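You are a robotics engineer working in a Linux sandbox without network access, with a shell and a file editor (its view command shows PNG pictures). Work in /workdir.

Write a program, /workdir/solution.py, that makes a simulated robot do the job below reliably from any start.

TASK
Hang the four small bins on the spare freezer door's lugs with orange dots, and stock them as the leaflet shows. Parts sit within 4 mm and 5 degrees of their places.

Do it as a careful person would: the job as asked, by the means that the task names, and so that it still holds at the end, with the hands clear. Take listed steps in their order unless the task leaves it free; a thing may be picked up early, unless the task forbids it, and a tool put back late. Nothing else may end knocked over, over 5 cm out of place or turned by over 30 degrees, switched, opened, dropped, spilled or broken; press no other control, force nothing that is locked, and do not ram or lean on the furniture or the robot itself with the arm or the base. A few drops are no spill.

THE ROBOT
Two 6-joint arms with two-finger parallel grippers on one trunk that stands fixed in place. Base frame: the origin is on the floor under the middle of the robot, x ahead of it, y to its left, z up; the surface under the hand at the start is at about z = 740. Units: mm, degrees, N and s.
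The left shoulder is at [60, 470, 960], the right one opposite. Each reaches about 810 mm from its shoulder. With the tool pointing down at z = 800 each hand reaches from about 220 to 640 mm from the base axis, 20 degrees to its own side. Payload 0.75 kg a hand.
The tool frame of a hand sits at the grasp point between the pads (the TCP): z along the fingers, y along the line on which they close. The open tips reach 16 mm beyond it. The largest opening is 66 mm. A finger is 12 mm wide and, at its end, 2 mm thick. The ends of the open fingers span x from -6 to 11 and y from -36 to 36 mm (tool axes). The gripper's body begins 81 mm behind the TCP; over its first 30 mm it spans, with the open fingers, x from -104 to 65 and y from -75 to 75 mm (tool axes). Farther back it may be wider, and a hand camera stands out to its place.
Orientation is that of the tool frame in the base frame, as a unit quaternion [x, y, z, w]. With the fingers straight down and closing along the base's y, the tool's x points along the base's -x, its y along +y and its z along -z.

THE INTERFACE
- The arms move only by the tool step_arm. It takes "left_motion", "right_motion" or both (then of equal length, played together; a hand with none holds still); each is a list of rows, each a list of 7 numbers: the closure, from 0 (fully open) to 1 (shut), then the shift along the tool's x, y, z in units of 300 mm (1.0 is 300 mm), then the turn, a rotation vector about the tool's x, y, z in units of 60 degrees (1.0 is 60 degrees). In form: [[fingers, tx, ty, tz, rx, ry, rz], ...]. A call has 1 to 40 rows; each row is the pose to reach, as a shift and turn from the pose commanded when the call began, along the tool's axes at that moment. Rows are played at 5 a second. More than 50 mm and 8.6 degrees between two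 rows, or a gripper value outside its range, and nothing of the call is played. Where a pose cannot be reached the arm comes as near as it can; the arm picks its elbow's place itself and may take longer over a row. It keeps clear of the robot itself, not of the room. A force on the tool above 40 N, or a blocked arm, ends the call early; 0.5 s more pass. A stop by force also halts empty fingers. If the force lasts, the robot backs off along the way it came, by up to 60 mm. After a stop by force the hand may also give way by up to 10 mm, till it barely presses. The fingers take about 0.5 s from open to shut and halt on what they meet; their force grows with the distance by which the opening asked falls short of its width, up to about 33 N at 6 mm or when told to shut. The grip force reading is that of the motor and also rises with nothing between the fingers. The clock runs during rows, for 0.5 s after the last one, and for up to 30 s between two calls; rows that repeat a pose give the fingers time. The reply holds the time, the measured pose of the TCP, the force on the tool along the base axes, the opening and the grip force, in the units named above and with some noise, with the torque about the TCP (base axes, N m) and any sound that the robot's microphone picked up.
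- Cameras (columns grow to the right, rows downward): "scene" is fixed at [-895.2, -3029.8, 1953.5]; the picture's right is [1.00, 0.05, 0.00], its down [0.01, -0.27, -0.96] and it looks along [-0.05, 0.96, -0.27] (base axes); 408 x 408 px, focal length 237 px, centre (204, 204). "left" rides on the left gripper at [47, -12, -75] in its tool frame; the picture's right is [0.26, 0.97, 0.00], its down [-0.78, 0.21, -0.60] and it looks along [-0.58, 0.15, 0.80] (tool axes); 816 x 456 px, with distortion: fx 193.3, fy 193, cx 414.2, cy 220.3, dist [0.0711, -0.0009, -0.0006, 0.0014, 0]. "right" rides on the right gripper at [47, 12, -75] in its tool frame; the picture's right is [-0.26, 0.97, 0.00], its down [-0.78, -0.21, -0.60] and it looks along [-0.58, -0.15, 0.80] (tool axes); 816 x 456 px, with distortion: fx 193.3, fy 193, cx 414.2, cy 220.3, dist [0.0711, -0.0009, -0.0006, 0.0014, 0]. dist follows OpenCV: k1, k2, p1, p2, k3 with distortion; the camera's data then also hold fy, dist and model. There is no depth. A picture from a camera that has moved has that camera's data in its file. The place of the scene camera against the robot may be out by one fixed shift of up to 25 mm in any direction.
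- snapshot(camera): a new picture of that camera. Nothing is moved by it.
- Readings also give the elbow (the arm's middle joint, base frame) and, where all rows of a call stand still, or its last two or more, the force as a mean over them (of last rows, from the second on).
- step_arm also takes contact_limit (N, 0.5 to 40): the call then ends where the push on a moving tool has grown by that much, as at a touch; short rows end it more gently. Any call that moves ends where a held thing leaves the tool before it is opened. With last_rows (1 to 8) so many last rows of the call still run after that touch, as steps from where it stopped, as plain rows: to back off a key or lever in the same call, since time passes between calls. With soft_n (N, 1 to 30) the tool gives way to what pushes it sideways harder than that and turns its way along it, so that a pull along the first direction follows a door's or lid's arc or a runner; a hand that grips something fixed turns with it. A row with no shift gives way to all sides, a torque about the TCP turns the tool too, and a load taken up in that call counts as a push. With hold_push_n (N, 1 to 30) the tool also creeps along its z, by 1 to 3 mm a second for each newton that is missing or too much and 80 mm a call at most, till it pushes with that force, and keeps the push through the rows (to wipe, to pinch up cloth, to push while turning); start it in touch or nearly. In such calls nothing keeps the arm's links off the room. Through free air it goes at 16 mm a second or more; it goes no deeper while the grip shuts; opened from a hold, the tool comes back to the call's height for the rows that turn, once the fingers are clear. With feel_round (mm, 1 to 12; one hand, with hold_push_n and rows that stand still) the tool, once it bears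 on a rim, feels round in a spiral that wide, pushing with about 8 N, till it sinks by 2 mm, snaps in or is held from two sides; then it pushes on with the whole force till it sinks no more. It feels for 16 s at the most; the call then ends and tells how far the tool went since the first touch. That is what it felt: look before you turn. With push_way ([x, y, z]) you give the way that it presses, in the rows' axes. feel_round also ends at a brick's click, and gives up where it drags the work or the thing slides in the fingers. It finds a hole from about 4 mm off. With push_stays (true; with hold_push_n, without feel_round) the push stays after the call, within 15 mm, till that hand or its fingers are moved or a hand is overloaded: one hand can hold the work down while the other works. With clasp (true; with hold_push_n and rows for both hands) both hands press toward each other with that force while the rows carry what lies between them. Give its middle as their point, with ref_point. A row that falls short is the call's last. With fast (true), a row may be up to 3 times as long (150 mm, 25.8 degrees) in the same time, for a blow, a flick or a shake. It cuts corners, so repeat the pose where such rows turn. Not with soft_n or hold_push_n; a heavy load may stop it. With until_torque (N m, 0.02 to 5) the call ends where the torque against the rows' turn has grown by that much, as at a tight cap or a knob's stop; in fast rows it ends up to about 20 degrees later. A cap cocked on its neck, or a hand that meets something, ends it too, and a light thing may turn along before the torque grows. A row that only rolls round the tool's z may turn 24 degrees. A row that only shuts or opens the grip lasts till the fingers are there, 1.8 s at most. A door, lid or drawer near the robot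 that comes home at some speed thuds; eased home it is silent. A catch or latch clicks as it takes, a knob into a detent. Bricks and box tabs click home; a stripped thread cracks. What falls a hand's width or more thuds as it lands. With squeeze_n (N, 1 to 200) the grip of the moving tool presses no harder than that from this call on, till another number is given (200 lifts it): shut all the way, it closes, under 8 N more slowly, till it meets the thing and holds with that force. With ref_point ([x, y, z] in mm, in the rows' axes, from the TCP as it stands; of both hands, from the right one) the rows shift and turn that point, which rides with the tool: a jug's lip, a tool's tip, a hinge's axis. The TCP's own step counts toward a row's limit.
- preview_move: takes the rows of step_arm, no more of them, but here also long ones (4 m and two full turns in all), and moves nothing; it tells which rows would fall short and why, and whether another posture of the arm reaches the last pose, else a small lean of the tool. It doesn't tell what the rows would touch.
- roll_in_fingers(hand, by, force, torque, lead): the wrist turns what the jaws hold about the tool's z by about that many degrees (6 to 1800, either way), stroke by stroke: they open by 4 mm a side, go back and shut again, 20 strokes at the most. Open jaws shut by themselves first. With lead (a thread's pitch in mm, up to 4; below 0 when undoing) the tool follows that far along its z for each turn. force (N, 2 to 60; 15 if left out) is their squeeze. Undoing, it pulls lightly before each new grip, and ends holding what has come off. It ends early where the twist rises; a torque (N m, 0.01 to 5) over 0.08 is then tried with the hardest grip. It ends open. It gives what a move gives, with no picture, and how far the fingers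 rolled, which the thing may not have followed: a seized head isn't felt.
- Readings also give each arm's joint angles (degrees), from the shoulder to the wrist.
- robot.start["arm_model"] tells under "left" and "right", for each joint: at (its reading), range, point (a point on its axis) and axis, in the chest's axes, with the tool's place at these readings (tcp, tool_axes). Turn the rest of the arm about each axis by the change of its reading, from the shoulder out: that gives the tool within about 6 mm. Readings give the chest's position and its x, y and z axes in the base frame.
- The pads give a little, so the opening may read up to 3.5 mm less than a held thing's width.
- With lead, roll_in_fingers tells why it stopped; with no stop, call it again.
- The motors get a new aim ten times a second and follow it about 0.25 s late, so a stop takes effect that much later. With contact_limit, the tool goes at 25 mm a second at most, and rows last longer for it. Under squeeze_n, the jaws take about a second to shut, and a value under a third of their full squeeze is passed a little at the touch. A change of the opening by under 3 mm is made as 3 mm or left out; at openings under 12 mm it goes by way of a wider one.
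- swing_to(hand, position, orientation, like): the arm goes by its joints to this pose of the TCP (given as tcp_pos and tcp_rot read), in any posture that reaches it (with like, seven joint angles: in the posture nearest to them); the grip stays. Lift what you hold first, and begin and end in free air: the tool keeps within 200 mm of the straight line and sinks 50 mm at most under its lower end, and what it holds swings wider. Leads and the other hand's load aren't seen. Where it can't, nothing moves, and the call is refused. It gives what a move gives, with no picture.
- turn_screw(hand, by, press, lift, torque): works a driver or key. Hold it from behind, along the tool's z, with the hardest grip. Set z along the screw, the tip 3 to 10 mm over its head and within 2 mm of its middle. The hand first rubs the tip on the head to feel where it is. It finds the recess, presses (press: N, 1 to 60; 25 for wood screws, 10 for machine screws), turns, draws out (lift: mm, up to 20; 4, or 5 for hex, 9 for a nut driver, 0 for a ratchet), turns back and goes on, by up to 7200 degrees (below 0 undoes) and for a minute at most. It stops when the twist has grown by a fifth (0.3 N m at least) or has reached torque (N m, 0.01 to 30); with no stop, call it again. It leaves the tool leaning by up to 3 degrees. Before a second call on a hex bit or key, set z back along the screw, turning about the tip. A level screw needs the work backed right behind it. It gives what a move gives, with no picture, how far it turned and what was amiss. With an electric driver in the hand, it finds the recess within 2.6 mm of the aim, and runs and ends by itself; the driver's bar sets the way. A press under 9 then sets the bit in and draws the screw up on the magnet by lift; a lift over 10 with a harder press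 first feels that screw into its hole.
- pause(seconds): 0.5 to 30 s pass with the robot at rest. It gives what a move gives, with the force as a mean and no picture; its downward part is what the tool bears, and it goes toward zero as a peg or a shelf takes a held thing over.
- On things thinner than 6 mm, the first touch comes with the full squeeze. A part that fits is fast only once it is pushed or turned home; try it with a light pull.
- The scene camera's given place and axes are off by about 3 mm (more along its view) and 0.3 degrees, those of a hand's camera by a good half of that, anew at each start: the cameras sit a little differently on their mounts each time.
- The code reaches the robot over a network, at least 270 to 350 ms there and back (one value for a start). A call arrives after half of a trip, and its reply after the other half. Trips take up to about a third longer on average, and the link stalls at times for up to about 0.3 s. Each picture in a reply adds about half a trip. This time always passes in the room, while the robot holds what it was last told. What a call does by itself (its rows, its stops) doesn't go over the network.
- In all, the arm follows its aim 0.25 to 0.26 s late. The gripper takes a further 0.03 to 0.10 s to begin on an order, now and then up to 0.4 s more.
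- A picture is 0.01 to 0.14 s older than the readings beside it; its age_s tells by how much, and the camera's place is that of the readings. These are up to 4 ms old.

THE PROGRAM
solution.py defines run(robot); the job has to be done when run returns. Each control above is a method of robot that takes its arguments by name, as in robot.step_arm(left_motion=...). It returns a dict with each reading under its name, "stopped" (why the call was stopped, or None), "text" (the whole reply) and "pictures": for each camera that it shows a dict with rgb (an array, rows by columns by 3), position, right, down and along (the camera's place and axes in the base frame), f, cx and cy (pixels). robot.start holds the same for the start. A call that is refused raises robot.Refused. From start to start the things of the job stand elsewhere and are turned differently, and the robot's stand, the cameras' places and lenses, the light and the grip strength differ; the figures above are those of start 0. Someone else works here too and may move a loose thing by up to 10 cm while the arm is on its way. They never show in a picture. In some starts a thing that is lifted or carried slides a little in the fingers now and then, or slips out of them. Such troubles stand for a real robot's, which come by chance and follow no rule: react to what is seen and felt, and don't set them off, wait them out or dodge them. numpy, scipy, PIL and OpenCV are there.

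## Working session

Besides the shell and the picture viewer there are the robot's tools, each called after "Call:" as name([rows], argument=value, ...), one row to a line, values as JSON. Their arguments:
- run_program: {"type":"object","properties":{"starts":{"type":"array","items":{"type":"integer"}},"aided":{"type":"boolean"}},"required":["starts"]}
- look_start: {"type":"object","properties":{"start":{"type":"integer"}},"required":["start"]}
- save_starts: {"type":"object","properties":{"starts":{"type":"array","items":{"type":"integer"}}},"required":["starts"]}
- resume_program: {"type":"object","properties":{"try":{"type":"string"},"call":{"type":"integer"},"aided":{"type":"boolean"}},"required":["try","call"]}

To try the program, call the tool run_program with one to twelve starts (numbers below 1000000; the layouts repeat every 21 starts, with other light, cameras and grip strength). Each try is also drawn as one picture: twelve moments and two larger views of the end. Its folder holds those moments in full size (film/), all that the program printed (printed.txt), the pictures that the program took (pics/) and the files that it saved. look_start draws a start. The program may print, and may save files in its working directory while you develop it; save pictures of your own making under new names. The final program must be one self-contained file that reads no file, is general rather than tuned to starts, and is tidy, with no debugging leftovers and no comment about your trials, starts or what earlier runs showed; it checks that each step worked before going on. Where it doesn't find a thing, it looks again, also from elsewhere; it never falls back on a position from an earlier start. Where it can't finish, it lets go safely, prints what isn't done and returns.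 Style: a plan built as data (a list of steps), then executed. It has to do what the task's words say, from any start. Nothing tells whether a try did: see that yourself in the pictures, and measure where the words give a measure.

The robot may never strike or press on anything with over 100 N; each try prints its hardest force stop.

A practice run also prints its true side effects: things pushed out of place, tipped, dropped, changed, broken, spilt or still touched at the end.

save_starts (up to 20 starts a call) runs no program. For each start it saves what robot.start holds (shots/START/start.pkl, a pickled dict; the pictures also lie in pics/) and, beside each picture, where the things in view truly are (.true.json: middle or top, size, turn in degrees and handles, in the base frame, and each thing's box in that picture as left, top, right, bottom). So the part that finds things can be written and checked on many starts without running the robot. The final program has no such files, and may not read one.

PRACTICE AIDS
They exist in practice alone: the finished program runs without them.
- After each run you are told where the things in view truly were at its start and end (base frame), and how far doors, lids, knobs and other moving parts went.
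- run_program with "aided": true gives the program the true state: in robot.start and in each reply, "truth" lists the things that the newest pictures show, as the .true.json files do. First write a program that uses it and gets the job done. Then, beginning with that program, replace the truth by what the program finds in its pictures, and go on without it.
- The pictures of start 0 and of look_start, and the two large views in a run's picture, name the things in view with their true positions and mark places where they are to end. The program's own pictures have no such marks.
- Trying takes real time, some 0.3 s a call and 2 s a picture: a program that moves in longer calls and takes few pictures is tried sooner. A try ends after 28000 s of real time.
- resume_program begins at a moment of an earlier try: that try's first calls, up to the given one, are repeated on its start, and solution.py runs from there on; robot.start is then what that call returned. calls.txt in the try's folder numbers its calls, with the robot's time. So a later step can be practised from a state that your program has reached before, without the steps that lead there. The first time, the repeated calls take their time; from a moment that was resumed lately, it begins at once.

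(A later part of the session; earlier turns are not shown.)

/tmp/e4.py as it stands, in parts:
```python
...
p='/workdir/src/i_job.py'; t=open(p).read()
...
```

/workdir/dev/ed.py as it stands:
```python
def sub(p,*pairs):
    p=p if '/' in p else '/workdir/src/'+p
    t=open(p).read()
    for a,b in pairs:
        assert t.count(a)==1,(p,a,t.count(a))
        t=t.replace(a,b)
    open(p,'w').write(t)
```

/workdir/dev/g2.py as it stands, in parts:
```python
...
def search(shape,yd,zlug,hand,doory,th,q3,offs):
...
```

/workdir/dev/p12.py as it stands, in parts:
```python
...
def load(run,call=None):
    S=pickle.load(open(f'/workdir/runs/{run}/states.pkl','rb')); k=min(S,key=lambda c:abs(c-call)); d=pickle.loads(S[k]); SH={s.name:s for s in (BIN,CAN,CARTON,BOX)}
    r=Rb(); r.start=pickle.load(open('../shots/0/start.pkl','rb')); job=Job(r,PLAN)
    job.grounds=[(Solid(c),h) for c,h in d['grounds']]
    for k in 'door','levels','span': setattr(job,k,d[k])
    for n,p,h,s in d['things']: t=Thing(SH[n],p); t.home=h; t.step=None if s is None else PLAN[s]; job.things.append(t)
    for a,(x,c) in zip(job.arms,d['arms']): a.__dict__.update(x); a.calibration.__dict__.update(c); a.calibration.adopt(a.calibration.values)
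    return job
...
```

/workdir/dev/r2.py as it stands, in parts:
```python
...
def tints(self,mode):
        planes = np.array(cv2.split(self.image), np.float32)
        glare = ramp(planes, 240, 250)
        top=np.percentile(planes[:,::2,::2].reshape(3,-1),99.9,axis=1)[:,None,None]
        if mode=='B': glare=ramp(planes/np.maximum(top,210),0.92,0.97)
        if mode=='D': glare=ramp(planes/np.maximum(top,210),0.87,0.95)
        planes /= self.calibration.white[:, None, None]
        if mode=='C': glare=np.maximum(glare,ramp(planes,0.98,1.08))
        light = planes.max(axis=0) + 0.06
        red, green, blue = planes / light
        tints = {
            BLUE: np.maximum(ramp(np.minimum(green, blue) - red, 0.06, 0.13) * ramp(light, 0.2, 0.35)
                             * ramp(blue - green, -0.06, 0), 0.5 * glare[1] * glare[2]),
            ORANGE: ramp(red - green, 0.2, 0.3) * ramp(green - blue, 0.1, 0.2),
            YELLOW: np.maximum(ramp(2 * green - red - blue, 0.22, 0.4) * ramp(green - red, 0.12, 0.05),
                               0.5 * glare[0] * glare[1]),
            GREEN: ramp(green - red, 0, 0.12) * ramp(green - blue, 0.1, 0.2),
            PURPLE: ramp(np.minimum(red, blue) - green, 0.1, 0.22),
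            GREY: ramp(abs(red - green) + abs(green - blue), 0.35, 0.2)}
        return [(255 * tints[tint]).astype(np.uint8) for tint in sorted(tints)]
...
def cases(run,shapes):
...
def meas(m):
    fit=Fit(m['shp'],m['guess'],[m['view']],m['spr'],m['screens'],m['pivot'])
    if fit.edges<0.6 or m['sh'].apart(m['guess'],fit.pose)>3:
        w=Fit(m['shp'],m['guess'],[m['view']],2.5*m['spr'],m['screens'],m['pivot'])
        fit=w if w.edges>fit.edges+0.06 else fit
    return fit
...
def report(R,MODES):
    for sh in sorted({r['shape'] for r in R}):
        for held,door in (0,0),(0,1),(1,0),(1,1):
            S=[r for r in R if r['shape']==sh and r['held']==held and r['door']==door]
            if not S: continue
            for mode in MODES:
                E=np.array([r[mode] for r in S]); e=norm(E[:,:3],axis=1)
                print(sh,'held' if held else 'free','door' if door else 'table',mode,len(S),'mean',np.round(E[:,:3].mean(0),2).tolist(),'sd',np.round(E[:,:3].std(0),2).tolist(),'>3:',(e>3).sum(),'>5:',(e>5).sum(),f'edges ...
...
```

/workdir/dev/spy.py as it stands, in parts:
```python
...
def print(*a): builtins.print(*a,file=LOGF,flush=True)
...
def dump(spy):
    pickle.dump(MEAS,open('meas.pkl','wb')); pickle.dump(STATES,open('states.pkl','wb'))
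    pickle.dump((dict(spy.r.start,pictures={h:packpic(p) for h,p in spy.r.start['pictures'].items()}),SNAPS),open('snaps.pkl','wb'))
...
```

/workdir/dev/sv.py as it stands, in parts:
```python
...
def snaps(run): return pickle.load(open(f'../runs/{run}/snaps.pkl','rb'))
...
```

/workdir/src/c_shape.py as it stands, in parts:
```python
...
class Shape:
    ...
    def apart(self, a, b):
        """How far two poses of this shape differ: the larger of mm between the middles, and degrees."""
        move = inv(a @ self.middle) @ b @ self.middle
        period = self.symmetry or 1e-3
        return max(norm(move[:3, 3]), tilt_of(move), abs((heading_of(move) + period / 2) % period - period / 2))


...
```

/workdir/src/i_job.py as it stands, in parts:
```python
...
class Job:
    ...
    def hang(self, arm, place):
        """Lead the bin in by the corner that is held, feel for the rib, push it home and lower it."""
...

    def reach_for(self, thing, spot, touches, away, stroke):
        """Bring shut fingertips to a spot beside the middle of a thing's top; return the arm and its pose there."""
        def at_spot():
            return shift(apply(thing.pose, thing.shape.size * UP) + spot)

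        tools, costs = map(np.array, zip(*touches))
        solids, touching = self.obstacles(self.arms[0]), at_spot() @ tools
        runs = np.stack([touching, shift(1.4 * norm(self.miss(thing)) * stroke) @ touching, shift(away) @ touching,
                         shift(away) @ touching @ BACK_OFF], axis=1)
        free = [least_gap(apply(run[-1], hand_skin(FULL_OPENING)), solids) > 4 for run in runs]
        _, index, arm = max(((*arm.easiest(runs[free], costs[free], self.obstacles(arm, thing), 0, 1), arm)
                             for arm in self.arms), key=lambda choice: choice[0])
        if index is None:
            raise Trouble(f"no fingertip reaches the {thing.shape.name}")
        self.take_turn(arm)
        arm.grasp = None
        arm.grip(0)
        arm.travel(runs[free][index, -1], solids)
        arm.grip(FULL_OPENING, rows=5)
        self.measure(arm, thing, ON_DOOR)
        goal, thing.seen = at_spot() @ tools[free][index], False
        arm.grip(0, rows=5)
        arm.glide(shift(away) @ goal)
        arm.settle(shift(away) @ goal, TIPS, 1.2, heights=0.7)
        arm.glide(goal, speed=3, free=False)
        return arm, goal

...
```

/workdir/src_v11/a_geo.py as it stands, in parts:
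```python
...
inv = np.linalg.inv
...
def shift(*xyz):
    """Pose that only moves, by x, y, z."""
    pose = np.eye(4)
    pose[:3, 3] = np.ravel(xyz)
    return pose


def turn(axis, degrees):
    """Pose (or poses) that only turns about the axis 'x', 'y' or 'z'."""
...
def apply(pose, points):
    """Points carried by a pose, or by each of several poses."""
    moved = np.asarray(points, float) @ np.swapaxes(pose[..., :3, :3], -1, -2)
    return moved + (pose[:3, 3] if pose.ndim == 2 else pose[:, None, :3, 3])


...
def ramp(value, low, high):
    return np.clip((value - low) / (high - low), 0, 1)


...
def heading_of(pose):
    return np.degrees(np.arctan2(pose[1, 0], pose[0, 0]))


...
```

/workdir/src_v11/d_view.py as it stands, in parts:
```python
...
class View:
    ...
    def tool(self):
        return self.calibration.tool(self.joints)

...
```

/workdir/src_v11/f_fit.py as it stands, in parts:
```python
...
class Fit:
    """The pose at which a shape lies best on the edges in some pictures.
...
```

```bash
cd /workdir/dev; export PYTHONPATH=$PYTHONPATH:../src; cat > fin.py <<'E'
# final true places from the last snapshots that showed each thing on the door
import sys,glob,pickle,numpy as np
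np.set_printoptions(suppress=True,precision=1,linewidth=200)
N={'small door bin':'bin','peach nectar can':'can','lemon ice carton':'carton','freeze pop box':'box'}
for run in sorted(r for a in sys.argv[1:] for r in glob.glob(f'../runs/{a}*')):
    st,S=pickle.load(open(run+'/snaps.pkl','rb'))
    dy=[x['centre'][1] for s in S for x in s['truth'] or [] if x['name']=='spare freezer door'][0]-116
    T=[('bin',223.5,822),('bin',8.5,867),('can',280.5,845),('can',223.5,845),('can',166.5,845),('carton',50.5,887),('carton',-33.5,887),('bin',223.5,1002),('bin',8.5,1047),('box',223.5,1025)]
    got={}
    for s in S:
        for x in s['truth'] or []:
            c=np.array(x['centre'])-[0,dy,0] if x['name'] in N else None
            for k,(n,y,z) in enumerate(T):
                if c is not None and N[x['name']]==n and abs(c[0]-628)<15 and abs(c[1]-y)<15 and abs(c[2]-z)<6: got[k]=c-[628.4 if n!='bin' else 627.5,y,z]
    out=[]
    for k,(n,y,z) in enumerate(T):
        if k not in got: out.append('  --  '); continue
        e=got[k][:2]
        if n=='bin': out.append(f'[{e[0]:+.0f} {e[1]:+.1f}]'); continue
        b=got[{'can':0,'carton':1,'box':7}[n]][:2]
        r=e+[1.8,0]-b*[0,1]
        out.append(f'({e[0]:+.1f} {e[1]:+.1f} a{np.hypot(*e):.1f} r{np.hypot(*r):.1f})')
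    print(run.split('start')[1].rjust(3),*out)
E
python3 fin.py 046 047
```

```text
 10 [-0 -0.5] [-0 -0.5] (-0.4 -0.5 a0.6 r1.4) (-1.4 -0.5 a1.5 r0.4) (+0.6 -0.5 a0.8 r2.4) (-1.4 +1.5 a2.1 r2.0) (-0.4 +1.5 a1.6 r2.4) [-0 -1.5]   --     --  
 13 [+2 -1.5] [+0 -0.5] (+0.6 -1.5 a1.6 r2.4) (-0.4 +0.5 a0.6 r2.4) (+2.6 -1.5 a3.0 r4.4) (-0.4 +0.5 a0.6 r1.7) (+0.6 +1.5 a1.6 r3.1) [+2 -0.5] [+0 -0.5] (-1.4 +0.5 a1.5 r1.1)
 18 [-0 -1.5] [+0 -1.5] (+0.6 -1.5 a1.6 r2.4) (-0.4 -2.5 a2.5 r1.7) (-0.4 -0.5 a0.6 r1.7) (-0.4 +0.5 a0.6 r2.4) (-1.4 +2.5 a2.9 r4.0) [-0 -1.5] [+0 -0.5] (-0.4 -1.5 a1.6 r1.4)
 19 [-0 -1.5] [-0 -1.5] (-1.4 -0.5 a1.5 r1.1) (-0.4 -0.5 a0.6 r1.7) (-1.4 -0.5 a1.5 r1.1) (+0.6 +0.5 a0.8 r3.1) (+1.6 -0.5 a1.7 r3.5) [-0 -2.5] [+0 -0.5] (-1.4 -1.5 a2.1 r1.1)
  2 [-0 -0.5] [-0 -1.5] (-1.4 +0.5 a1.5 r1.1) (+0.6 -0.5 a0.8 r2.4) (-0.4 -1.5 a1.6 r1.7) (-1.4 +0.5 a1.5 r2.0) (-0.4 -3.5 a3.5 r2.4) [-0 -0.5] [+0 -0.5] (+13.6 -1.5 a13.7 r15.4)
  6 [-0 -0.5] [-0 -1.5] (+0.6 -1.5 a1.6 r2.6) (-0.4 -0.5 a0.6 r1.4) (-0.4 -0.5 a0.6 r1.4) (+1.6 +0.5 a1.7 r3.9) (-0.4 +2.5 a2.5 r4.2) [-0 -2.5] [-0 -0.5] (+1.6 -2.5 a3.0 r3.4)
 21 [+0 -1.5] [+0 -0.5] (-0.4 -1.5 a1.6 r1.4) (+1.6 -2.5 a3.0 r3.5) (-0.4 -2.5 a2.5 r1.7) (-1.4 +0.5 a1.5 r1.1) (+0.6 -1.5 a1.6 r2.6) [+2 -1.5] [+0 -0.5] (+1.6 -2.5 a3.0 r3.5)
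 22 [-0 -1.5] [-0 -1.5] (-1.4 -2.5 a2.9 r1.1) (-1.4 -0.5 a1.5 r1.1) (-0.4 -1.5 a1.6 r1.4) (-1.4 +1.5 a2.1 r3.0) (+7.6 +2.5 a8.0 r10.2) [-0 -2.5] [+0 +0.5] (-2.4 -2.5 a3.5 r0.6)
 23 [+2 +0.5] [+0 -0.5] (-0.4 -0.5 a0.6 r1.7) (+1.6 +0.5 a1.7 r3.4) (-0.4 +0.5 a0.6 r1.4) (-1.4 +1.5 a2.1 r2.0) (-0.4 +0.5 a0.6 r1.7) [+2 -0.5] [+0 -0.5] (+0.6 -1.5 a1.6 r2.6)
 24 [-0 -0.5] [-0 -0.5] (-0.4 +0.5 a0.6 r1.7) (-0.4 +1.5 a1.6 r2.4) (-0.4 -1.5 a1.6 r1.7) (-2.4 +1.5 a2.8 r2.1) (-4.4 +1.5 a4.6 r3.3) [+0 -2.5]   --     --  
 25 [+2 -1.5] [+0 -0.5] (+0.6 -1.5 a1.6 r2.4) (+1.6 -1.5 a2.2 r3.4) (+0.6 -0.5 a0.8 r2.6) (-2.4 +0.5 a2.5 r1.2) (+0.6 +3.5 a3.6 r4.7) [+2 +0.5] [+0 +1.5] (-1.4 -0.5 a1.5 r1.1)
 26 [-0 -1.5] [-0 -1.5] (-1.4 -0.5 a1.5 r1.1) (-2.4 +0.5 a2.5 r2.1) (-1.4 -1.5 a2.1 r0.4) (-0.4 -0.5 a0.6 r1.7) (-1.4 -2.5 a2.9 r1.1) [-0 -2.5] [+0 +0.5] (+0.6 -2.5 a2.6 r2.4)
 27 [-0 -1.5] [-0 -1.5] (+0.6 -2.5 a2.6 r2.6) (+0.6 -0.5 a0.8 r2.6) (+0.6 -1.5 a1.6 r2.4) (-2.4 +0.5 a2.5 r2.1) (-1.4 -1.5 a2.1 r0.4) [-0 -2.5] [-0 -1.5] (-1.4 -1.5 a2.1 r1.1)
 28 [-0 -2.5] [-0 -0.5] (-1.4 -3.5 a3.8 r1.1) (+0.6 -1.5 a1.6 r2.6) (-1.4 -1.5 a2.1 r1.1) (-0.4 -0.5 a0.6 r1.4) (-0.4 +1.5 a1.6 r2.4) [-0 -2.5] [-0 +0.5] (-2.4 -0.5 a2.5 r2.1)
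 29 [-0 -2.5] [-0 -1.5] (-2.4 -2.5 a3.5 r0.6) (-1.4 -1.5 a2.1 r1.1) (-2.4 -0.5 a2.5 r2.1) (-1.4 +1.5 a2.1 r3.0) (-0.4 +1.5 a1.6 r3.3) [-0 -0.5] [-0 -0.5] (+0.6 -0.5 a0.8 r2.4)
 30 [+0 +0.5] [+0 -0.5] (-1.4 -0.5 a1.5 r1.1) (-0.4 +0.5 a0.6 r1.4) (-3.4 +0.5 a3.4 r1.6) (-1.4 +1.5 a2.1 r2.0) (+0.6 +0.5 a0.8 r2.6) [+0 -1.5] [+0 -0.5] (-1.4 -0.5 a1.5 r1.1)
 31 [-0 -1.5] [-0 -1.5] (-2.4 -0.5 a2.5 r1.2) (-0.4 -1.5 a1.6 r1.4) (-0.4 -1.5 a1.6 r1.4) (-1.4 -1.5 a2.1 r0.4) (-1.4 +0.5 a1.5 r2.0) [-0 -1.5] [+0 -1.5] (+0.6 -2.5 a2.6 r2.6)
 38 [-0 -2.5] [-0 -1.5] (-2.4 -3.5 a4.2 r1.2) (-1.4 -2.5 a2.9 r0.4) (-0.4 -0.5 a0.6 r2.4) (-1.4 +0.5 a1.5 r2.0) (-2.4 +1.5 a2.8 r3.1) [-0 -2.5] [-0 -0.5] (-2.4 -0.5 a2.5 r2.1)
```

Call:
look_start(start=0)

```text
t: 0.0
left_tcp_pos: [277.3, 221.3, 1186.1]
left_tcp_rot: [0.001, 1.0, 0.008, -0.007]
left_wrist_force: [-0.6, -0.2, -0.9]
left_moment: [-0.02, 0.0, 0.03]
left_grip_width: 65.9
left_gripper_force: 0.1
left_joint angles: [48.8, 0.5, 0.0, 64.5, 0.0, 116.1, 48.7]
left_elbow: [101.0, 423.0, 1259.0]
right_tcp_pos: [300.3, -470.2, 1156.2]
right_tcp_rot: [0.0, 1.0, -0.001, -0.008]
right_wrist_force: [-0.7, -0.7, 0.2]
right_moment: [0.0, 0.01, -0.02]
right_grip_width: 65.9
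right_gripper_force: 0.0
right_joint angles: [0.0, -19.0, 0.0, 91.0, -0.1, 109.0, -0.1]
right_elbow: [18.0, -469.8, 1262.9]
chest position: [-0.1, -0.1, 960.1]
chest axes: [[1.0, 0.0, 0.0], [0.0, 1.0, 0.0], [0.0, 0.0, 1.0]]
pictures: runs/048_start0/pics/000_scene.png, runs/048_start0/pics/000_right.png, runs/048_start0/pics/000_left.png
```

View /workdir/runs/048_start0/pics/000_left.png

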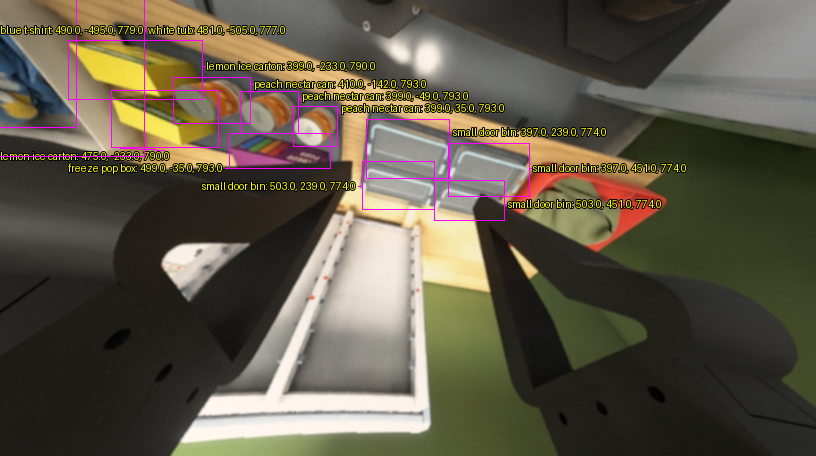

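View /workdir/runs/047_start38/film.png

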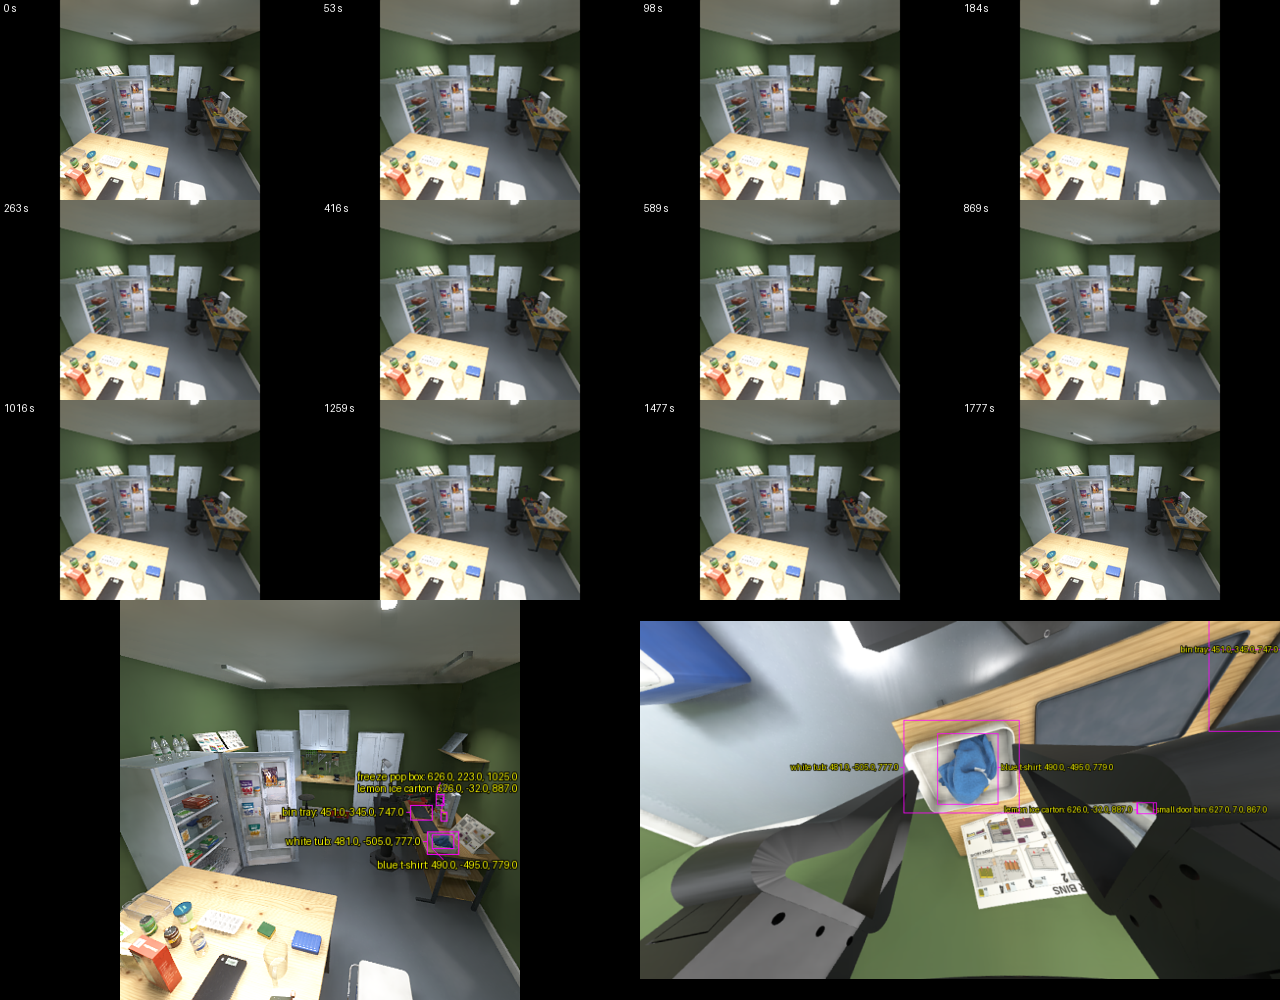

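```bash
cd /workdir/dev; cat > r3.py <<'E'
import re,glob,numpy as np,collections
def vec(s): return np.array(s.split(),float)
G=collections.defaultdict(list)
for run in sorted(glob.glob('../runs/04[67]*')):
    L=open(run+'/log.txt').read().split('\n'); dy=float(re.search(r'door \[685.0, ([\d.]+)',L[0] if L[0].startswith('gauge') else [l for l in L if l.startswith('gauge')][0])[1])-116
    step=move=hang=None
    for l in L:
        if l.startswith('#'): step=' '.join(l.split()[3:6])
        if m:=re.search(r'move (\w+) .*tcp\[(.*?)\] z\[(.*?)\] x\[(.*?)\]',l): move=(m[1],int(np.sign(vec(m[2])[1])),int(np.sign(vec(m[4])[0])))
        if m:=re.search(r' hang true\[(.*?)\].*err\[(.*?)\]',l): hang=(vec(m[1])[1]-dy,vec(m[2])[1])
        if hang and (m:=re.search(r' check true\[(.*?)\].*err\[(.*?)\]',l)):
            y=vec(m[1])[1]-dy; t=223.5 if y>100 else 8.5
            G[step,move].append((hang[0]-t,hang[1],y-t,vec(m[2])[1])); hang=None
for k,v in sorted(G.items()): print(k,len(v),'at glance, its err, final, its err',np.mean(v,0).round(1),np.std(v,0).round(1))
E
python3 r3.py
```

```text
('lower left bin', ('left', -1, 1)) 18 at glance, its err, final, its err [-1.1  0.4 -1.3 -0.1] [0.8 0.8 0.8 0.6]
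('lower right bin', ('left', 1, 1)) 18 at glance, its err, final, its err [-0.3  0.8 -1.3  0.5] [0.8 0.7 0.4 0.8]
('upper left bin', ('left', -1, 1)) 3 at glance, its err, final, its err [-1.8  0.5 -1.8 -0.4] [0.9 0.3 0.5 0.2]
('upper left bin', ('left', 1, 1)) 15 at glance, its err, final, its err [-1.   1.  -1.9  0.1] [1.  0.7 0.8 0.7]
('upper right bin', ('left', 1, -1)) 15 at glance, its err, final, its err [0.5 0.4 0.2 1.1] [1.1 0.7 1.6 1.2]
('upper right bin', ('left', 1, 1)) 1 at glance, its err, final, its err [ 0.5  1.  -1.5  0.1] [0. 0. 0. 0.]
('upper right bin', ('right', -1, -1)) 2 at glance, its err, final, its err [ 1.5 -0.4  0.  -0.2] [0.  0.1 0.5 0. ]
```

```bash
cd /workdir; cp -r src src_v12; cd dev; export PYTHONPATH=$PYTHONPATH:../src; python3 - <<'E'
from ed import sub
sub('d_view.py',("""        planes /= self.calibration.white[:, None, None]
""","""        planes /= self.calibration.white[:, None, None]
        sheen = np.maximum(glare, ramp(planes, 0.98, 1.08))
"""),("0.5 * glare[0] * glare[1])","0.5 * sheen[0] * sheen[1])"))
E
cat > r4.py <<'E'
from r2 import *
def one(run):
    out=[]
    for m in cases(run,['carton','box']):
        if not m['held']: continue
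        sh=m['sh']
        row=dict(run=run,n=m['n'],tag=m['tag'],shape=sh.name,hand=m['hand'],z=m['view'].tool[:3,2],door=m['t'][0]>590 and m['t'][2]>850,op=m['opening'])
        for give in 1,2,3,4:
            s=copy.copy(sh); s.marks=sh.marks*np.r_[1-give/sh.size[0],np.ones(15)]; m['shp']=s; f=meas(m)
            row[give]=np.r_[apply(f.pose,sh.middle[:3,3])-m['t'],f.edges]
        m['view']=None; out.append(row)
    return out
if __name__=='__main__':
    runs=[r.split('/')[-1] for r in sorted(glob.glob('../runs/04[67]*'))]
    with mp.Pool(2,maxtasksperchild=1) as p: R=sum(p.map(one,runs,1),[])
    pickle.dump(R,open('r4.pkl','wb'))
    G=collections.defaultdict(list)
    for r in R:
        if r['door']: G[r['shape'],r['hand'],round(r['z'][1]*3)/3].append(r)
    for k,S in sorted(G.items()):
        for g in 1,2,3,4:
            E=np.array([r[g] for r in S]); print(k[0],k[1],f'{k[2]:.1f}',len(S),'give',g,E.mean(0).round(2).tolist(),E.std(0).round(2).tolist(),np.mean([r['op'] for r in S]).round(1))
E
time OMP_NUM_THREADS=1 python3 r4.py
```

```text
box left -0.3 56 give 1 [-0.09, -0.9, -0.89, 0.88] [1.2, 2.0, 1.1, 0.05] 44.4
box left -0.3 56 give 2 [-0.2, -0.62, 0.06, 0.89] [0.57, 1.19, 0.63, 0.03] 44.4
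box left -0.3 56 give 3 [-0.27, -0.11, 0.88, 0.89] [0.51, 0.99, 0.46, 0.03] 44.4
box left -0.3 56 give 4 [-0.09, 0.01, 2.14, 0.88] [0.88, 2.11, 0.82, 0.03] 44.4
carton left -0.7 60 give 1 [0.78, -2.51, 0.15, 0.85] [0.71, 0.72, 0.45, 0.04] 42.1
carton left -0.7 60 give 2 [0.22, -1.04, 0.58, 0.85] [0.7, 0.75, 0.45, 0.04] 42.1
carton left -0.7 60 give 3 [-0.34, 0.48, 0.97, 0.85] [0.7, 0.8, 0.46, 0.04] 42.1
carton left -0.7 60 give 4 [-0.89, 1.85, 1.33, 0.84] [0.7, 1.05, 0.68, 0.04] 42.1
carton left -0.3 57 give 1 [-0.25, -0.74, -0.46, 0.86] [0.85, 0.63, 0.39, 0.05] 42.2
carton left -0.3 57 give 2 [-0.29, 0.1, 0.26, 0.87] [0.74, 0.59, 0.39, 0.05] 42.2
carton left -0.3 57 give 3 [-0.59, 1.02, 1.04, 0.85] [0.8, 0.59, 0.41, 0.05] 42.2
carton left -0.3 57 give 4 [-1.01, 1.98, 1.82, 0.82] [0.87, 0.55, 0.45, 0.05] 42.2
carton left 0.0 6 give 1 [-1.65, 0.04, -0.06, 0.85] [0.28, 0.45, 0.53, 0.03] 42.3
carton left 0.0 6 give 2 [-1.23, 0.54, 0.52, 0.84] [0.27, 0.3, 0.38, 0.04] 42.3
carton left 0.0 6 give 3 [-0.81, 1.29, 1.35, 0.88] [0.23, 0.29, 0.35, 0.02] 42.3
carton left 0.0 6 give 4 [-0.44, 2.14, 2.31, 0.86] [0.21, 0.3, 0.32, 0.03] 42.3
carton right 0.3 15 give 1 [-0.3, 1.07, -0.12, 0.75] [0.78, 0.73, 0.42, 0.05] 42.5
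carton right 0.3 15 give 2 [-0.39, 0.34, 0.62, 0.76] [0.6, 0.61, 0.41, 0.06] 42.5
carton right 0.3 15 give 3 [-0.67, -0.46, 1.38, 0.75] [0.83, 0.54, 0.45, 0.04] 42.5
carton right 0.3 15 give 4 [-1.01, -1.29, 2.16, 0.72] [0.81, 0.39, 0.44, 0.04] 42.5
real	0m42.047s
user	1m11.371s
sys	0m8.194s
```

```bash
cd /workdir/dev; for r in ../runs/04[67]_start*; do echo "== $r"; awk '/^# stand the box/{f=1} f' $r/log.txt | grep -E 'move|down true|open true|check true|To stand|draw' | grep -v 'set_down' | sed 's/ c0\.[0-9]*//; s/  */ /g; s/ in the upper.*bin//' | cut -c1-110; done | head -150; cat p13.py p12.py
```

```text
== ../runs/046_start10
== ../runs/046_start13
 move left v1.5 from[495. -37.] hd2 tcp[ -3. -1. 101.] z[ 0.2 -0.5 -0.9] x[ 0.1 0.9 -0.5]
 down true[ 616. 223. 1031.] yaw0 tilt18/10 err[0.6 0.3 0.1] dyaw0.1 tilt18.8 j3 42
 open true[ 622. 223. 1028.] yaw0 tilt12/7 err[-5.7 0.4 3.3] dyaw0.1 tilt18.8 j3 42
 646 check true[ 635. 223. 1025.] yaw0 tilt2/2 err[-1.4 1.3 1.3] dyaw-0.2 tilt1.8 e0.95 n77 op64.4 d3.2
 draw [-7.9 -0.7 -0. ] press14 calls3 made [-8.3 0.3 -2.3]
 664 check true[ 627. 224. 1025.] yaw0 tilt2/1 err[-0.1 0.3 0.3] dyaw-0.3 tilt2.1 e0.94 n76 op66.0 d3.0
== ../runs/046_start18
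 move left v1.3 from[495. -53.] hd3 tcp[ -3. -1. 101.] z[ 0.2 -0.5 -0.9] x[ 0.1 0.9 -0.5]
 down true[ 617. 222. 1028.] yaw0 tilt14/8 err[-0.3 -0.7 -0.5] dyaw0.1 tilt13.4 j3 55
 open true[ 623. 222. 1026.] yaw0 tilt8/5 err[-5.6 -0.3 2. ] dyaw0.2 tilt13.6 j3 55
 648 check true[ 628. 222. 1025.] yaw0 tilt2/1 err[-1.6 1.7 0.5] dyaw-0.1 tilt1.6 e0.93 n68 op64.7 d2.3
== ../runs/046_start19
 move left v1.9 from[483. -41.] hd3 tcp[-2. 5. 98.] z[ 0.2 -0.4 -0.9] x[-0.1 -0.9 0.4]
 down true[ 615. 222. 1029.] yaw0 tilt13/8 err[ 0.3 0.7 -1.4] dyaw0.2 tilt12.8 j3 51
 open true[ 624. 222. 1025.] yaw0 tilt2/1 err[-7. -0.2 3.9] dyaw0.3 tilt13.3 j3 51
 520 check true[ 624. 222. 1025.] yaw0 tilt2/1 err[-0.2 0.3 -0.2] dyaw0.2 tilt1.6 e0.95 n88 op65.0 d3.9
 541 check true[ 628. 222. 1025.] yaw1 tilt2/1 err[0.6 0.2 0.9] dyaw2.3 tilt5.0 e0.60 n76 op65.7 d3.6
 559 check true[ 627. 222. 1025.] yaw1 tilt2/1 err[ 1.8 0.7 -0.4] dyaw1.4 tilt4.2 e0.66 n67 op66.1 d2.1
== ../runs/046_start2
 move left v1.2 from[499. -35.] hd2 tcp[ -3. -1. 101.] z[ 0.2 -0.5 -0.9] x[ 0.1 0.9 -0.5]
 down true[ 622. 221. 1029.] yaw0 tilt18/10 err[-4.5 1.5 1.1] dyaw0.2 tilt13.6 j3 50
 open true[ 627. 222. 1028.] yaw0 tilt12/7 err[-9.8 0.6 1.8] dyaw0.1 tilt13.4 j3 50
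 618 check true[ 642. 222. 1025.] yaw0 tilt0/0 err[-0.8 0.2 0.3] dyaw0.5 tilt0.4 e0.76 n117 op65.3 d13.6
To stand the box: no fingertip reaches the box.
To stand the box: no fingertip reaches the box.
To stand the box: no fingertip reaches the box.
To stand the box: no fingertip reaches the box.
== ../runs/046_start6
 move left v0.4 from[495. -45.] hd3 tcp[ -3. -1. 101.] z[ 0.2 -0.5 -0.9] x[ 0.1 0.9 -0.5]
 down true[ 618. 220. 1028.] yaw0 tilt15/8 err[-1.8 1.1 -0.4] dyaw-0.1 tilt13.2 j3 51
 open true[ 623. 220. 1027.] yaw0 tilt9/6 err[-7.3 2.5 0.8] dyaw-0.2 tilt13.1 j3 51
 531 check true[ 630. 221. 1025.] yaw0 tilt2/2 err[-1. 0.7 -0.2] dyaw0.0 tilt2.0 e0.92 n88 op65.0 d2.0
== ../runs/047_start21
 move left v1.2 from[499. -35.] hd2 tcp[ -3. -1. 101.] z[ 0.2 -0.5 -0.9] x[ 0.1 0.9 -0.5]
 down true[ 616. 221. 1033.] yaw-1 tilt15/9 err[-0.1 -0.6 0.3] dyaw0.1 tilt15.2 j3 38
 open true[ 626. 220. 1025.] yaw3 tilt2/1 err[-10.4 1.2 8.7] dyaw-3.9 tilt15.1 j3 37
 678 check true[ 626. 220. 1025.] yaw3 tilt2/1 err[-0.7 1.7 2. ] dyaw0.2 tilt1.7 e0.92 n80 op62.0 d4.6
 699 check true[ 630. 221. 1025.] yaw2 tilt2/2 err[-0.6 1.4 0.3] dyaw-0.4 tilt2.2 e0.90 n78 op66.0 d0.3
== ../runs/047_start22
 move left v1.3 from[499. -35.] hd2 tcp[ -3. -1. 101.] z[ 0.2 -0.5 -0.9] x[ 0.1 0.9 -0.5]
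 down true[ 616. 223. 1028.] yaw0 tilt14/8 err[-0.1 -1.8 0. ] dyaw-0.3 tilt13.6 j3 44
 open true[ 618. 223. 1024.] yaw0 tilt2/1 err[-1.5 -1.3 4.2] dyaw-0.3 tilt13.7 j3 44
 562 check true[ 618. 223. 1024.] yaw0 tilt2/1 err[0.1 0.9 1.2] dyaw-0.6 tilt1.9 e0.94 n75 op64.4 d9.8
 585 check true[ 629. 223. 1025.] yaw0 tilt2/1 err[1. 0.5 1.6] dyaw2.4 tilt6.0 e0.52 n77 op66.1 d4.3
 draw [-3.1 -1.7 -0. ] press15 calls8 made [-4.2 -2.1 -1.8]
 604 check true[ 626. 221. 1025.] yaw0 tilt2/1 err[2.8 0.6 0.2] dyaw0.7 tilt5.1 e0.82 n77 op66.1 d1.1
== ../runs/047_start23
 move left v1.3 from[500. -34.] hd2 tcp[ -3. -1. 101.] z[ 0.2 -0.5 -0.9] x[ 0.1 0.9 -0.5]
To stand the box: the box does not go down.
 769 check true[499. 245. 793.] yaw20 tilt0/0 err[-0.7 -0. 0.7] dyaw-0.3 tilt0.0 e0.91 n87 op65.4 d7.0
 move left v3.0 from[498. 244.] hd20 tcp[ -3. -4. 101.] z[ 0.2 -0.3 -0.9] x[ 0.1 1. -0.3]
 down true[ 617. 222. 1027.] yaw0 tilt15/9 err[-0.9 -0.9 0.4] dyaw-0.2 tilt14.4 j3 43
 open true[ 623. 222. 1026.] yaw0 tilt8/6 err[-4.9 -0.9 2. ] dyaw-0.2 tilt14.7 j3 42
 834 check true[ 629. 222. 1025.] yaw0 tilt2/1 err[-0.9 0.7 0.5] dyaw-0.2 tilt1.8 e0.87 n79 op65.0 d1.8
== ../runs/047_start24
== ../runs/047_start25
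 move left v1.8 from[499. -35.] hd2 tcp[-2. 5. 98.] z[ 0.2 -0.4 -0.9] x[-0.1 -0.9 0.4]
 down true[ 616. 220. 1031.] yaw0 tilt19/11 err[ 0.4 1.4 -0.5] dyaw-0.3 tilt19.9 j3 48
 open true[ 622. 221. 1028.] yaw0 tilt13/8 err[-5.2 0.3 1.5] dyaw-0.2 tilt20.0 j3 48
 708 check true[ 635. 221. 1025.] yaw0 tilt2/2 err[-0.1 0.3 0.4] dyaw-0.0 tilt1.7 e0.85 n74 op65.2 d3.3
 draw [-7.8 1.5 0. ] press14 calls3 made [-8.6 1.9 -2. ]
 729 check true[ 627. 223. 1025.] yaw0 tilt2/1 err[2. 0.5 0.1] dyaw-0.4 tilt2.9 e0.88 n75 op65.9 d1.8
== ../runs/047_start26
 move left v1.2 from[499. -35.] hd2 tcp[ -3. -1. 101.] z[ 0.2 -0.5 -0.9] x[ 0.1 0.9 -0.5]
 down true[ 617. 223. 1031.] yaw0 tilt14/8 err[-0.5 -2. -0.4] dyaw-0.1 tilt13.4 j3 50
 open true[ 627. 224. 1025.] yaw1 tilt2/1 err[-11.5 -2.1 4.3] dyaw-1.4 tilt13.2 j3 49
 590 check true[ 627. 224. 1025.] yaw1 tilt2/1 err[-0.6 1.2 0.7] dyaw-0.1 tilt1.9 e0.95 n66 op65.3 d3.6
 draw [-0.3 -3.3 -0. ] press14 calls5 made [ 1. -4.8 -1.8]
 606 check true[ 629. 220. 1025.] yaw1 tilt2/2 err[ 0.1 -0.5 -0.4] dyaw-0.3 tilt1.0 e0.88 n81 op65.6 d3.5
 draw [-0.9 2.1 0. ] press15 calls3 made [-4.6 0.8 -7.2]
 626 check true[ 629. 221. 1025.] yaw1 tilt2/1 err[-1.3 0.3 0.1] dyaw-0.4 tilt0.6 e0.94 n78 op65.9 d0.6
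== ../runs/047_start27
 move left v0.3 from[495. -45.] hd3 tcp[ -3. -1. 101.] z[ 0.2 -0.5 -0.9] x[ 0.1 0.9 -0.5]
 down true[ 617. 222. 1028.] yaw0 tilt14/8 err[-1.2 0.4 0.3] dyaw-0.2 tilt13.3 j3 50
 open true[ 622. 222. 1026.] yaw0 tilt8/5 err[-6.1 0.4 3.8] dyaw-0.3 tilt13.3 j3 50
 562 check true[ 627. 222. 1025.] yaw0 tilt2/1 err[-1.7 2.2 0.5] dyaw-0.2 tilt1.4 e0.95 n71 op64.7 d3.1
 575 check true[ 627. 222. 1025.] yaw0 tilt2/1 err[-0.3 0.9 0.6] dyaw0.1 tilt1.4 e0.90 n79 op66.0 d0.4
== ../runs/047_start28
 move left v1.8 from[499. -35.] hd2 tcp[-2. 5. 98.] z[ 0.2 -0.4 -0.9] x[-0.1 -0.9 0.4]
To stand the box: the left arm was stopped: stopped in row 8 (left hand): the held thing left the tool; the co
 move left v2.1 from[513. -12.] hd2 tcp[ -3. -2. 101.] z[ 0.2 -0.4 -0.9] x[ 0.1 0.9 -0.4]
 down true[ 615. 223. 1028.] yaw0 tilt13/8 err[-0.8 0.3 -0.2] dyaw-0.5 tilt13.2 j3 50
 open true[ 616. 223. 1024.] yaw0 tilt2/1 err[-1.7 0.7 4.3] dyaw-0.5 tilt13.1 j3 50
 587 check true[ 616. 223. 1024.] yaw0 tilt2/1 err[-1. 1.1 1.1] dyaw-0.4 tilt1.8 e0.92 n72 op65.2 d12.8
 609 check true[ 626. 223. 1025.] yaw0 tilt2/1 err[0.5 1.4 2. ] dyaw2.3 tilt6.5 e0.60 n78 op65.5 d2.3
== ../runs/047_start29
 move left v1.7 from[499. -35.] hd2 tcp[ -3. -1. 101.] z[ 0.2 -0.5 -0.9] x[ 0.1 0.9 -0.5]
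 down true[ 615. 225. 1027.] yaw-1 tilt14/8 err[-0.6 -1.3 0.1] dyaw0.2 tilt13.3 j3 47
 open true[ 629. 224. 1025.] yaw-1 tilt2/2 err[-13.2 -0.9 2.6] dyaw0.4 tilt13.6 j3 47
 632 check true[ 629. 224. 1025.] yaw-1 tilt2/2 err[-0.9 1.9 0.6] dyaw0.0 tilt1.7 e0.94 n70 op65.2 d2.9
 draw [-1.3 -3. 0. ] press14 calls6 made [ 0.1 -5.3 -2.2]
 650 check true[ 630. 220. 1025.] yaw-1 tilt2/2 err[-1. 0.5 -0.2] dyaw-0.1 tilt0.4 e0.95 n78 op65.9 d3.4
 draw [-1.1 2.6 0. ] press15 calls8 made [-0.8 2.3 -1.2]
 670 check true[ 629. 223. 1025.] yaw-1 tilt2/1 err[-2. 0.8 0.4] dyaw0.2 tilt0.7 e0.91 n77 op65.9 d1.7
== ../runs/047_start30
 move left v1.9 from[494. -33.] hd0 tcp[-2. 5. 98.] z[ 0.2 -0.4 -0.9] x[-0.1 -0.9 0.4]
 down true[ 616. 221. 1030.] yaw0 tilt19/11 err[ 0.1 -0.9 1.1] dyaw0.1 tilt20.7 j3 45
 open true[ 621. 221. 1028.] yaw0 tilt13/8 err[-4.6 -1.1 3.8] dyaw0.1 tilt20.8 j3 45
 673 check true[ 636. 221. 1025.] yaw0 tilt2/2 err[-1.2 -0.9 0.9] dyaw0.1 tilt1.6 e0.91 n70 op65.3 d5.3
 draw [-8.2 2. -0. ] press14 calls3 made [-9.4 2. -2.8]
 692 check true[ 627. 223. 1025.] yaw0 tilt2/1 err[-0.8 -0.3 0.9] dyaw0.5 tilt0.8 e0.94 n76 op66.0 d3.7
== ../runs/047_start31
 move left v2.8 from[499. 15.] hd2 tcp[ -3. -4. 101.] z[ 0.2 -0.3 -0.9] x[ 0.1 1. -0.3]
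 down true[ 616. 274. 1027.] yaw0 tilt13/7 err[-0.7 -1.1 0.7] dyaw0.1 tilt12.8 j3 52
 open true[ 621. 274. 1026.] yaw0 tilt6/4 err[-4.3 -0.9 2.3] dyaw0.3 tilt13.1 j3 52
 607 check true[ 620. 274. 1024.] yaw0 tilt2/1 err[-0.4 0.5 1.5] dyaw0.2 tilt1.9 e0.95 n70 op64.7 d8.6
 628 check true[ 627. 274. 1025.] yaw0 tilt2/1 err[0.1 0.7 0.6] dyaw1.2 tilt3.5 e0.62 n79 op66.0 d1.5
 draw [ 1.2 -5.2 -0. ] press15 calls6 made [ 2.4 -5.9 -1.7]
 651 check true[ 630. 269. 1025.] yaw0 tilt2/1 err[-0.6 0.4 -0.1] dyaw0.2 tilt0.9 e0.95 n80 op65.8 d3.7
 draw [-1.3 2.2 0. ] press16 calls5 made [-1.7 1.1 -2.9]
 670 check true[ 629. 271. 1025.] yaw0 tilt2/1 err[-1.3 0.1 0.2] dyaw-0.1 tilt0.4 e0.93 n77 op66.0 d0.5
== ../runs/047_start38
 move left v1.9 from[499. -35.] hd2 tcp[-2. 5. 98.] z[ 0.2 -0.4 -0.9] x[-0.1 -0.9 0.4]
To stand the box: the left arm was stopped: stopped in row 7 (left hand): the held thing left the tool; the co
 move left v1.6 from[516. -27.] hd-4 tcp[ -3. -1. 101.] z[ 0.2 -0.5 -0.9] x[ 0.1 0.9 -0.5]
 down true[ 617. 222. 1028.] yaw0 tilt14/8 err[-0.2 -0.3 0.1] dyaw-0.3 tilt13.4 j3 56
 open true[ 632. 222. 1025.] yaw0 tilt2/2 err[-14.1 -0.3 3.5] dyaw-0.2 tilt13.7 j3 56
 718 check true[ 632. 222. 1025.] yaw0 tilt2/2 err[-0.8 1. 0.6] dyaw-0.4 tilt1.8 e0.95 n74 op65.0 d3.8
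 draw [-6.3 -0.7 -0. ] press14 calls3 made [-6.3 0.9 -1.8]
 733 check true[ 626. 223. 1025.] yaw0 tilt2/1 err[ 1.7 0.3 -0.1] dyaw-0.1 tilt2.6 e0.88 n73 op66.0 d1.9
from p12 import *
job=load('046_start2',586)
box=[t for t in job.things if t.shape is BOX][0]; step=PLAN[9]; place=job.place_of(step); box.step=step
for off in (8,11,14.5):
  box.pose=place@shift(off,0,0); way=np.array([-1.,0,0])
  for back in (12,6,0,-6):
    spot=-back*way-UP; away=7*UP
    out=[]
    for hd in (-30,-10,0,10,30):
      for pitch in (25,30,35,40,45):
        t=shift(apply(box.pose,BOX.size*UP)+spot)@aim((0,0,0),hd,pitch,180)@shift(2,0,-16)
        runs=np.array([t,shift(1.4*off*way)@t,shift(away)@t,shift(away)@t@BACK_OFF])
        arm=job.arms[0]; j=arm.calibration.joints(runs); sol=job.obstacles(arm,box)
        free=least_gap(apply(runs[-1],hand_skin(66)),job.obstacles(arm))
        lim=np.fmin(joint_room(j),j[:,2]-LEAST_BEND).min()
        if hd in(0,-30): out.append(f'h{hd}p{pitch}: lim{lim:.0f} room{arm.clearance(j,sol,hand_skin(0),20):.0f} free{free:.0f}')
    print(off,back,' | '.join(out))
# trade-off for packs with the calibrations of a run
from p1 import *
import i_job
def load(run,call=None):
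    S=pickle.load(open(f'/workdir/runs/{run}/states.pkl','rb')); k=min(S,key=lambda c:abs(c-call)); d=pickle.loads(S[k]); SH={s.name:s for s in (BIN,CAN,CARTON,BOX)}
    r=Rb(); r.start=pickle.load(open('../shots/0/start.pkl','rb')); job=Job(r,PLAN)
    job.grounds=[(Solid(c),h) for c,h in d['grounds']]
    for k in 'door','levels','span': setattr(job,k,d[k])
    for n,p,h,s in d['things']: t=Thing(SH[n],p); t.home=h; t.step=None if s is None else PLAN[s]; job.things.append(t)
    for a,(x,c) in zip(job.arms,d['arms']): a.__dict__.update(x); a.calibration.__dict__.update(c); a.calibration.adopt(a.calibration.values)
    return job
if __name__=='__main__':
  for run,call in (('037_start0',210),('037_start6',224),('037_start17',235)):
    job=load(run,call); print(run,[ (a.calibration.base@shift(SHOULDER[a.hand]))[:3,3]-job.door[:3,3]+[626,116,740] for a in job.arms])
    for si,arm in (5,0),(6,0),(6,1):
        step=PLAN[si]; arm=job.arms[arm]; ways=ways_in(step.shape,job.place_of(step)); sol=job.obstacles(arm); out=[]
        for w in ways:
            t=round(tilt_of(w.poses[-1]))
            if t not in (13,15,17,19): continue
            best=(-99,)
            for g in CARRYING[CARTON]:
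                tools=np.array(w.poses[::-1])@g.lifted; tools=np.concatenate([tools,tools[:1]@LEAVING]); j=arm.calibration.joints(tools)
                if joint_room(j).min()<0: continue
                room=arm.clearance(j,sol,hand_skin(g.going),20)
                if room>5: best=max(best,(j[:,2].min(),room,g.lifted[1,3],np.degrees(np.arcsin(g.lifted[1,2]))))
            out.append(f't{t}: '+' '.join(f'{x:.0f}' for x in best))
        print(' ',si,arm.hand,' | '.join(out))
```

```bash
cd /workdir/dev; export PYTHONPATH=$PYTHONPATH:../src; cat > r5.py <<'E'
from r2 import *
def one(run):
    out=[]
    for m in cases(run,['carton','box','can']):
        if m['held'] or not (m['t'][0]>590 and m['t'][2]>830): continue
        sh=m['sh']; z={'can':796,'carton':841,'box':976}[sh.name]
        if abs(m['t'][2]-z-sh.size[2]/2)>2: continue
        row=dict(run=run,n=m['n'],tag=m['tag'],shape=sh.name,hand=m['hand'],held=0,door=1)
        def rec(k,f): row[k]=np.r_[apply(f.pose,sh.middle[:3,3])-m['t'],f.edges]
        rec('A',meas(m))
        mid=apply(m['guess'],sh.middle[:3,3])
        g=shift(mid[0],mid[1],z+sh.size[2]/2)@turn('y',-1.5)@turn('z',heading_of(m['guess']))@inv(sh.middle)
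        for k,(sz,sx,sy) in dict(B=(1,.4,.7),C=(.5,.25,.4),D=(.25,.15,.2)).items():
            spr=np.r_[m['spr'][:2],sz,sx,sy,m['spr'][5]]
            if not sh.symmetry: g=shift(mid[0],mid[1],z+sh.size[2]/2)@turn('y',-1.5)@inv(sh.middle)
            f=Fit(sh,g,[m['view']],spr,m['screens'])
            if f.edges<0.6 or sh.apart(g,f.pose)>3:
                w=Fit(sh,g,[m['view']],spr*[2.5,2.5,1,1,1,2.5],m['screens']); f=w if w.edges>f.edges+0.06 else f
            rec(k,f)
        m['view']=None; out.append(row)
    return out
if __name__=='__main__':
    runs=[r.split('/')[-1] for r in sorted(glob.glob('../runs/04[67]*'))]
    with mp.Pool(2,maxtasksperchild=1) as p: R=sum(p.map(one,runs,1),[])
    pickle.dump(R,open('r5.pkl','wb'))
    for tags in ['check'],['check-nb'],['reach_for','shove']:
        print(tags); report([r for r in R if r['tag'] in tags],'ABCD')
E
time OMP_NUM_THREADS=1 python3 r5.py
```

```text
['check']
box free door A 33 mean [-0.31, 0.71, 0.56] sd [1.11, 0.66, 0.62] >3: 0 >5: 0 edges 0.87 <.5: 0
box free door B 33 mean [-0.24, 0.43, 0.25] sd [0.6, 0.52, 0.44] >3: 0 >5: 0 edges 0.91 <.5: 0
box free door C 33 mean [-0.27, 0.37, 0.22] sd [0.57, 0.55, 0.35] >3: 0 >5: 0 edges 0.91 <.5: 0
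box free door D 33 mean [-0.27, 0.24, 0.14] sd [0.57, 0.65, 0.26] >3: 0 >5: 0 edges 0.91 <.5: 0
can free door A 74 mean [-0.46, 0.12, -0.66] sd [0.66, 0.58, 0.89] >3: 1 >5: 0 edges 0.76 <.5: 0
can free door B 74 mean [-0.36, 0.13, -0.28] sd [0.71, 0.7, 0.67] >3: 0 >5: 0 edges 0.76 <.5: 0
can free door C 74 mean [-0.35, 0.19, -0.09] sd [0.83, 0.77, 0.42] >3: 2 >5: 0 edges 0.76 <.5: 0
can free door D 74 mean [-0.24, 0.32, 0.0] sd [1.0, 0.88, 0.22] >3: 3 >5: 0 edges 0.75 <.5: 0
carton free door A 75 mean [-0.06, 0.21, 0.21] sd [0.69, 0.61, 0.43] >3: 0 >5: 0 edges 0.79 <.5: 0
carton free door B 75 mean [-0.18, 0.29, 0.23] sd [0.59, 0.53, 0.31] >3: 0 >5: 0 edges 0.78 <.5: 0
carton free door C 75 mean [-0.23, 0.31, 0.17] sd [0.56, 0.53, 0.23] >3: 0 >5: 0 edges 0.78 <.5: 0
carton free door D 75 mean [-0.29, 0.31, 0.08] sd [0.55, 0.54, 0.14] >3: 0 >5: 0 edges 0.78 <.5: 0
['check-nb']
can free door A 58 mean [-0.26, 0.07, -0.7] sd [0.73, 1.1, 0.64] >3: 2 >5: 1 edges 0.66 <.5: 13
can free door B 58 mean [-0.08, -0.06, -0.49] sd [0.73, 0.99, 0.59] >3: 1 >5: 1 edges 0.66 <.5: 12
can free door C 58 mean [-0.16, -0.11, -0.27] sd [0.61, 0.63, 0.38] >3: 0 >5: 0 edges 0.65 <.5: 12
can free door D 58 mean [-0.16, 0.03, -0.1] sd [0.81, 1.03, 0.16] >3: 1 >5: 1 edges 0.63 <.5: 14
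carton free door A 34 mean [-0.3, -0.25, 0.27] sd [0.53, 0.53, 0.32] >3: 0 >5: 0 edges 0.74 <.5: 0
carton free door B 34 mean [-0.43, -0.21, 0.26] sd [0.54, 0.55, 0.31] >3: 0 >5: 0 edges 0.74 <.5: 0
carton free door C 34 mean [-0.52, -0.15, 0.22] sd [0.52, 0.58, 0.23] >3: 0 >5: 0 edges 0.74 <.5: 0
carton free door D 34 mean [-0.56, -0.08, 0.12] sd [0.56, 0.57, 0.14] >3: 0 >5: 0 edges 0.74 <.5: 0
['reach_for', 'shove']
box free door A 42 mean [0.2, 0.46, 0.45] sd [1.02, 0.71, 0.83] >3: 5 >5: 0 edges 0.83 <.5: 0
box free door B 42 mean [-0.19, 0.65, 0.14] sd [0.39, 0.46, 0.47] >3: 0 >5: 0 edges 0.89 <.5: 0
box free door C 42 mean [-0.25, 0.61, 0.17] sd [0.37, 0.49, 0.44] >3: 0 >5: 0 edges 0.89 <.5: 0
box free door D 42 mean [-0.4, 0.66, 0.25] sd [0.41, 0.57, 0.39] >3: 0 >5: 0 edges 0.89 <.5: 0
can free door A 28 mean [0.04, 0.08, -1.56] sd [0.64, 0.64, 0.62] >3: 0 >5: 0 edges 0.81 <.5: 0
can free door B 28 mean [0.27, 0.16, -1.2] sd [0.58, 0.73, 0.44] >3: 0 >5: 0 edges 0.82 <.5: 0
can free door C 28 mean [0.16, 0.14, -0.72] sd [0.61, 0.76, 0.4] >3: 0 >5: 0 edges 0.81 <.5: 0
can free door D 28 mean [0.07, 0.17, -0.31] sd [0.64, 0.77, 0.26] >3: 0 >5: 0 edges 0.79 <.5: 0
carton free door A 260 mean [0.18, 0.25, 0.31] sd [1.14, 0.59, 0.95] >3: 4 >5: 4 edges 0.75 <.5: 0
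carton free door B 260 mean [0.17, 0.2, 0.12] sd [0.7, 0.53, 0.36] >3: 0 >5: 0 edges 0.75 <.5: 0
carton free door C 260 mean [0.08, 0.22, 0.1] sd [0.72, 0.54, 0.31] >3: 0 >5: 0 edges 0.75 <.5: 4
carton free door D 260 mean [-0.18, 0.23, 0.15] sd [0.75, 0.59, 0.31] >3: 1 >5: 0 edges 0.71 <.5: 20
real	0m48.284s
user	1m25.242s
sys	0m7.977s
```

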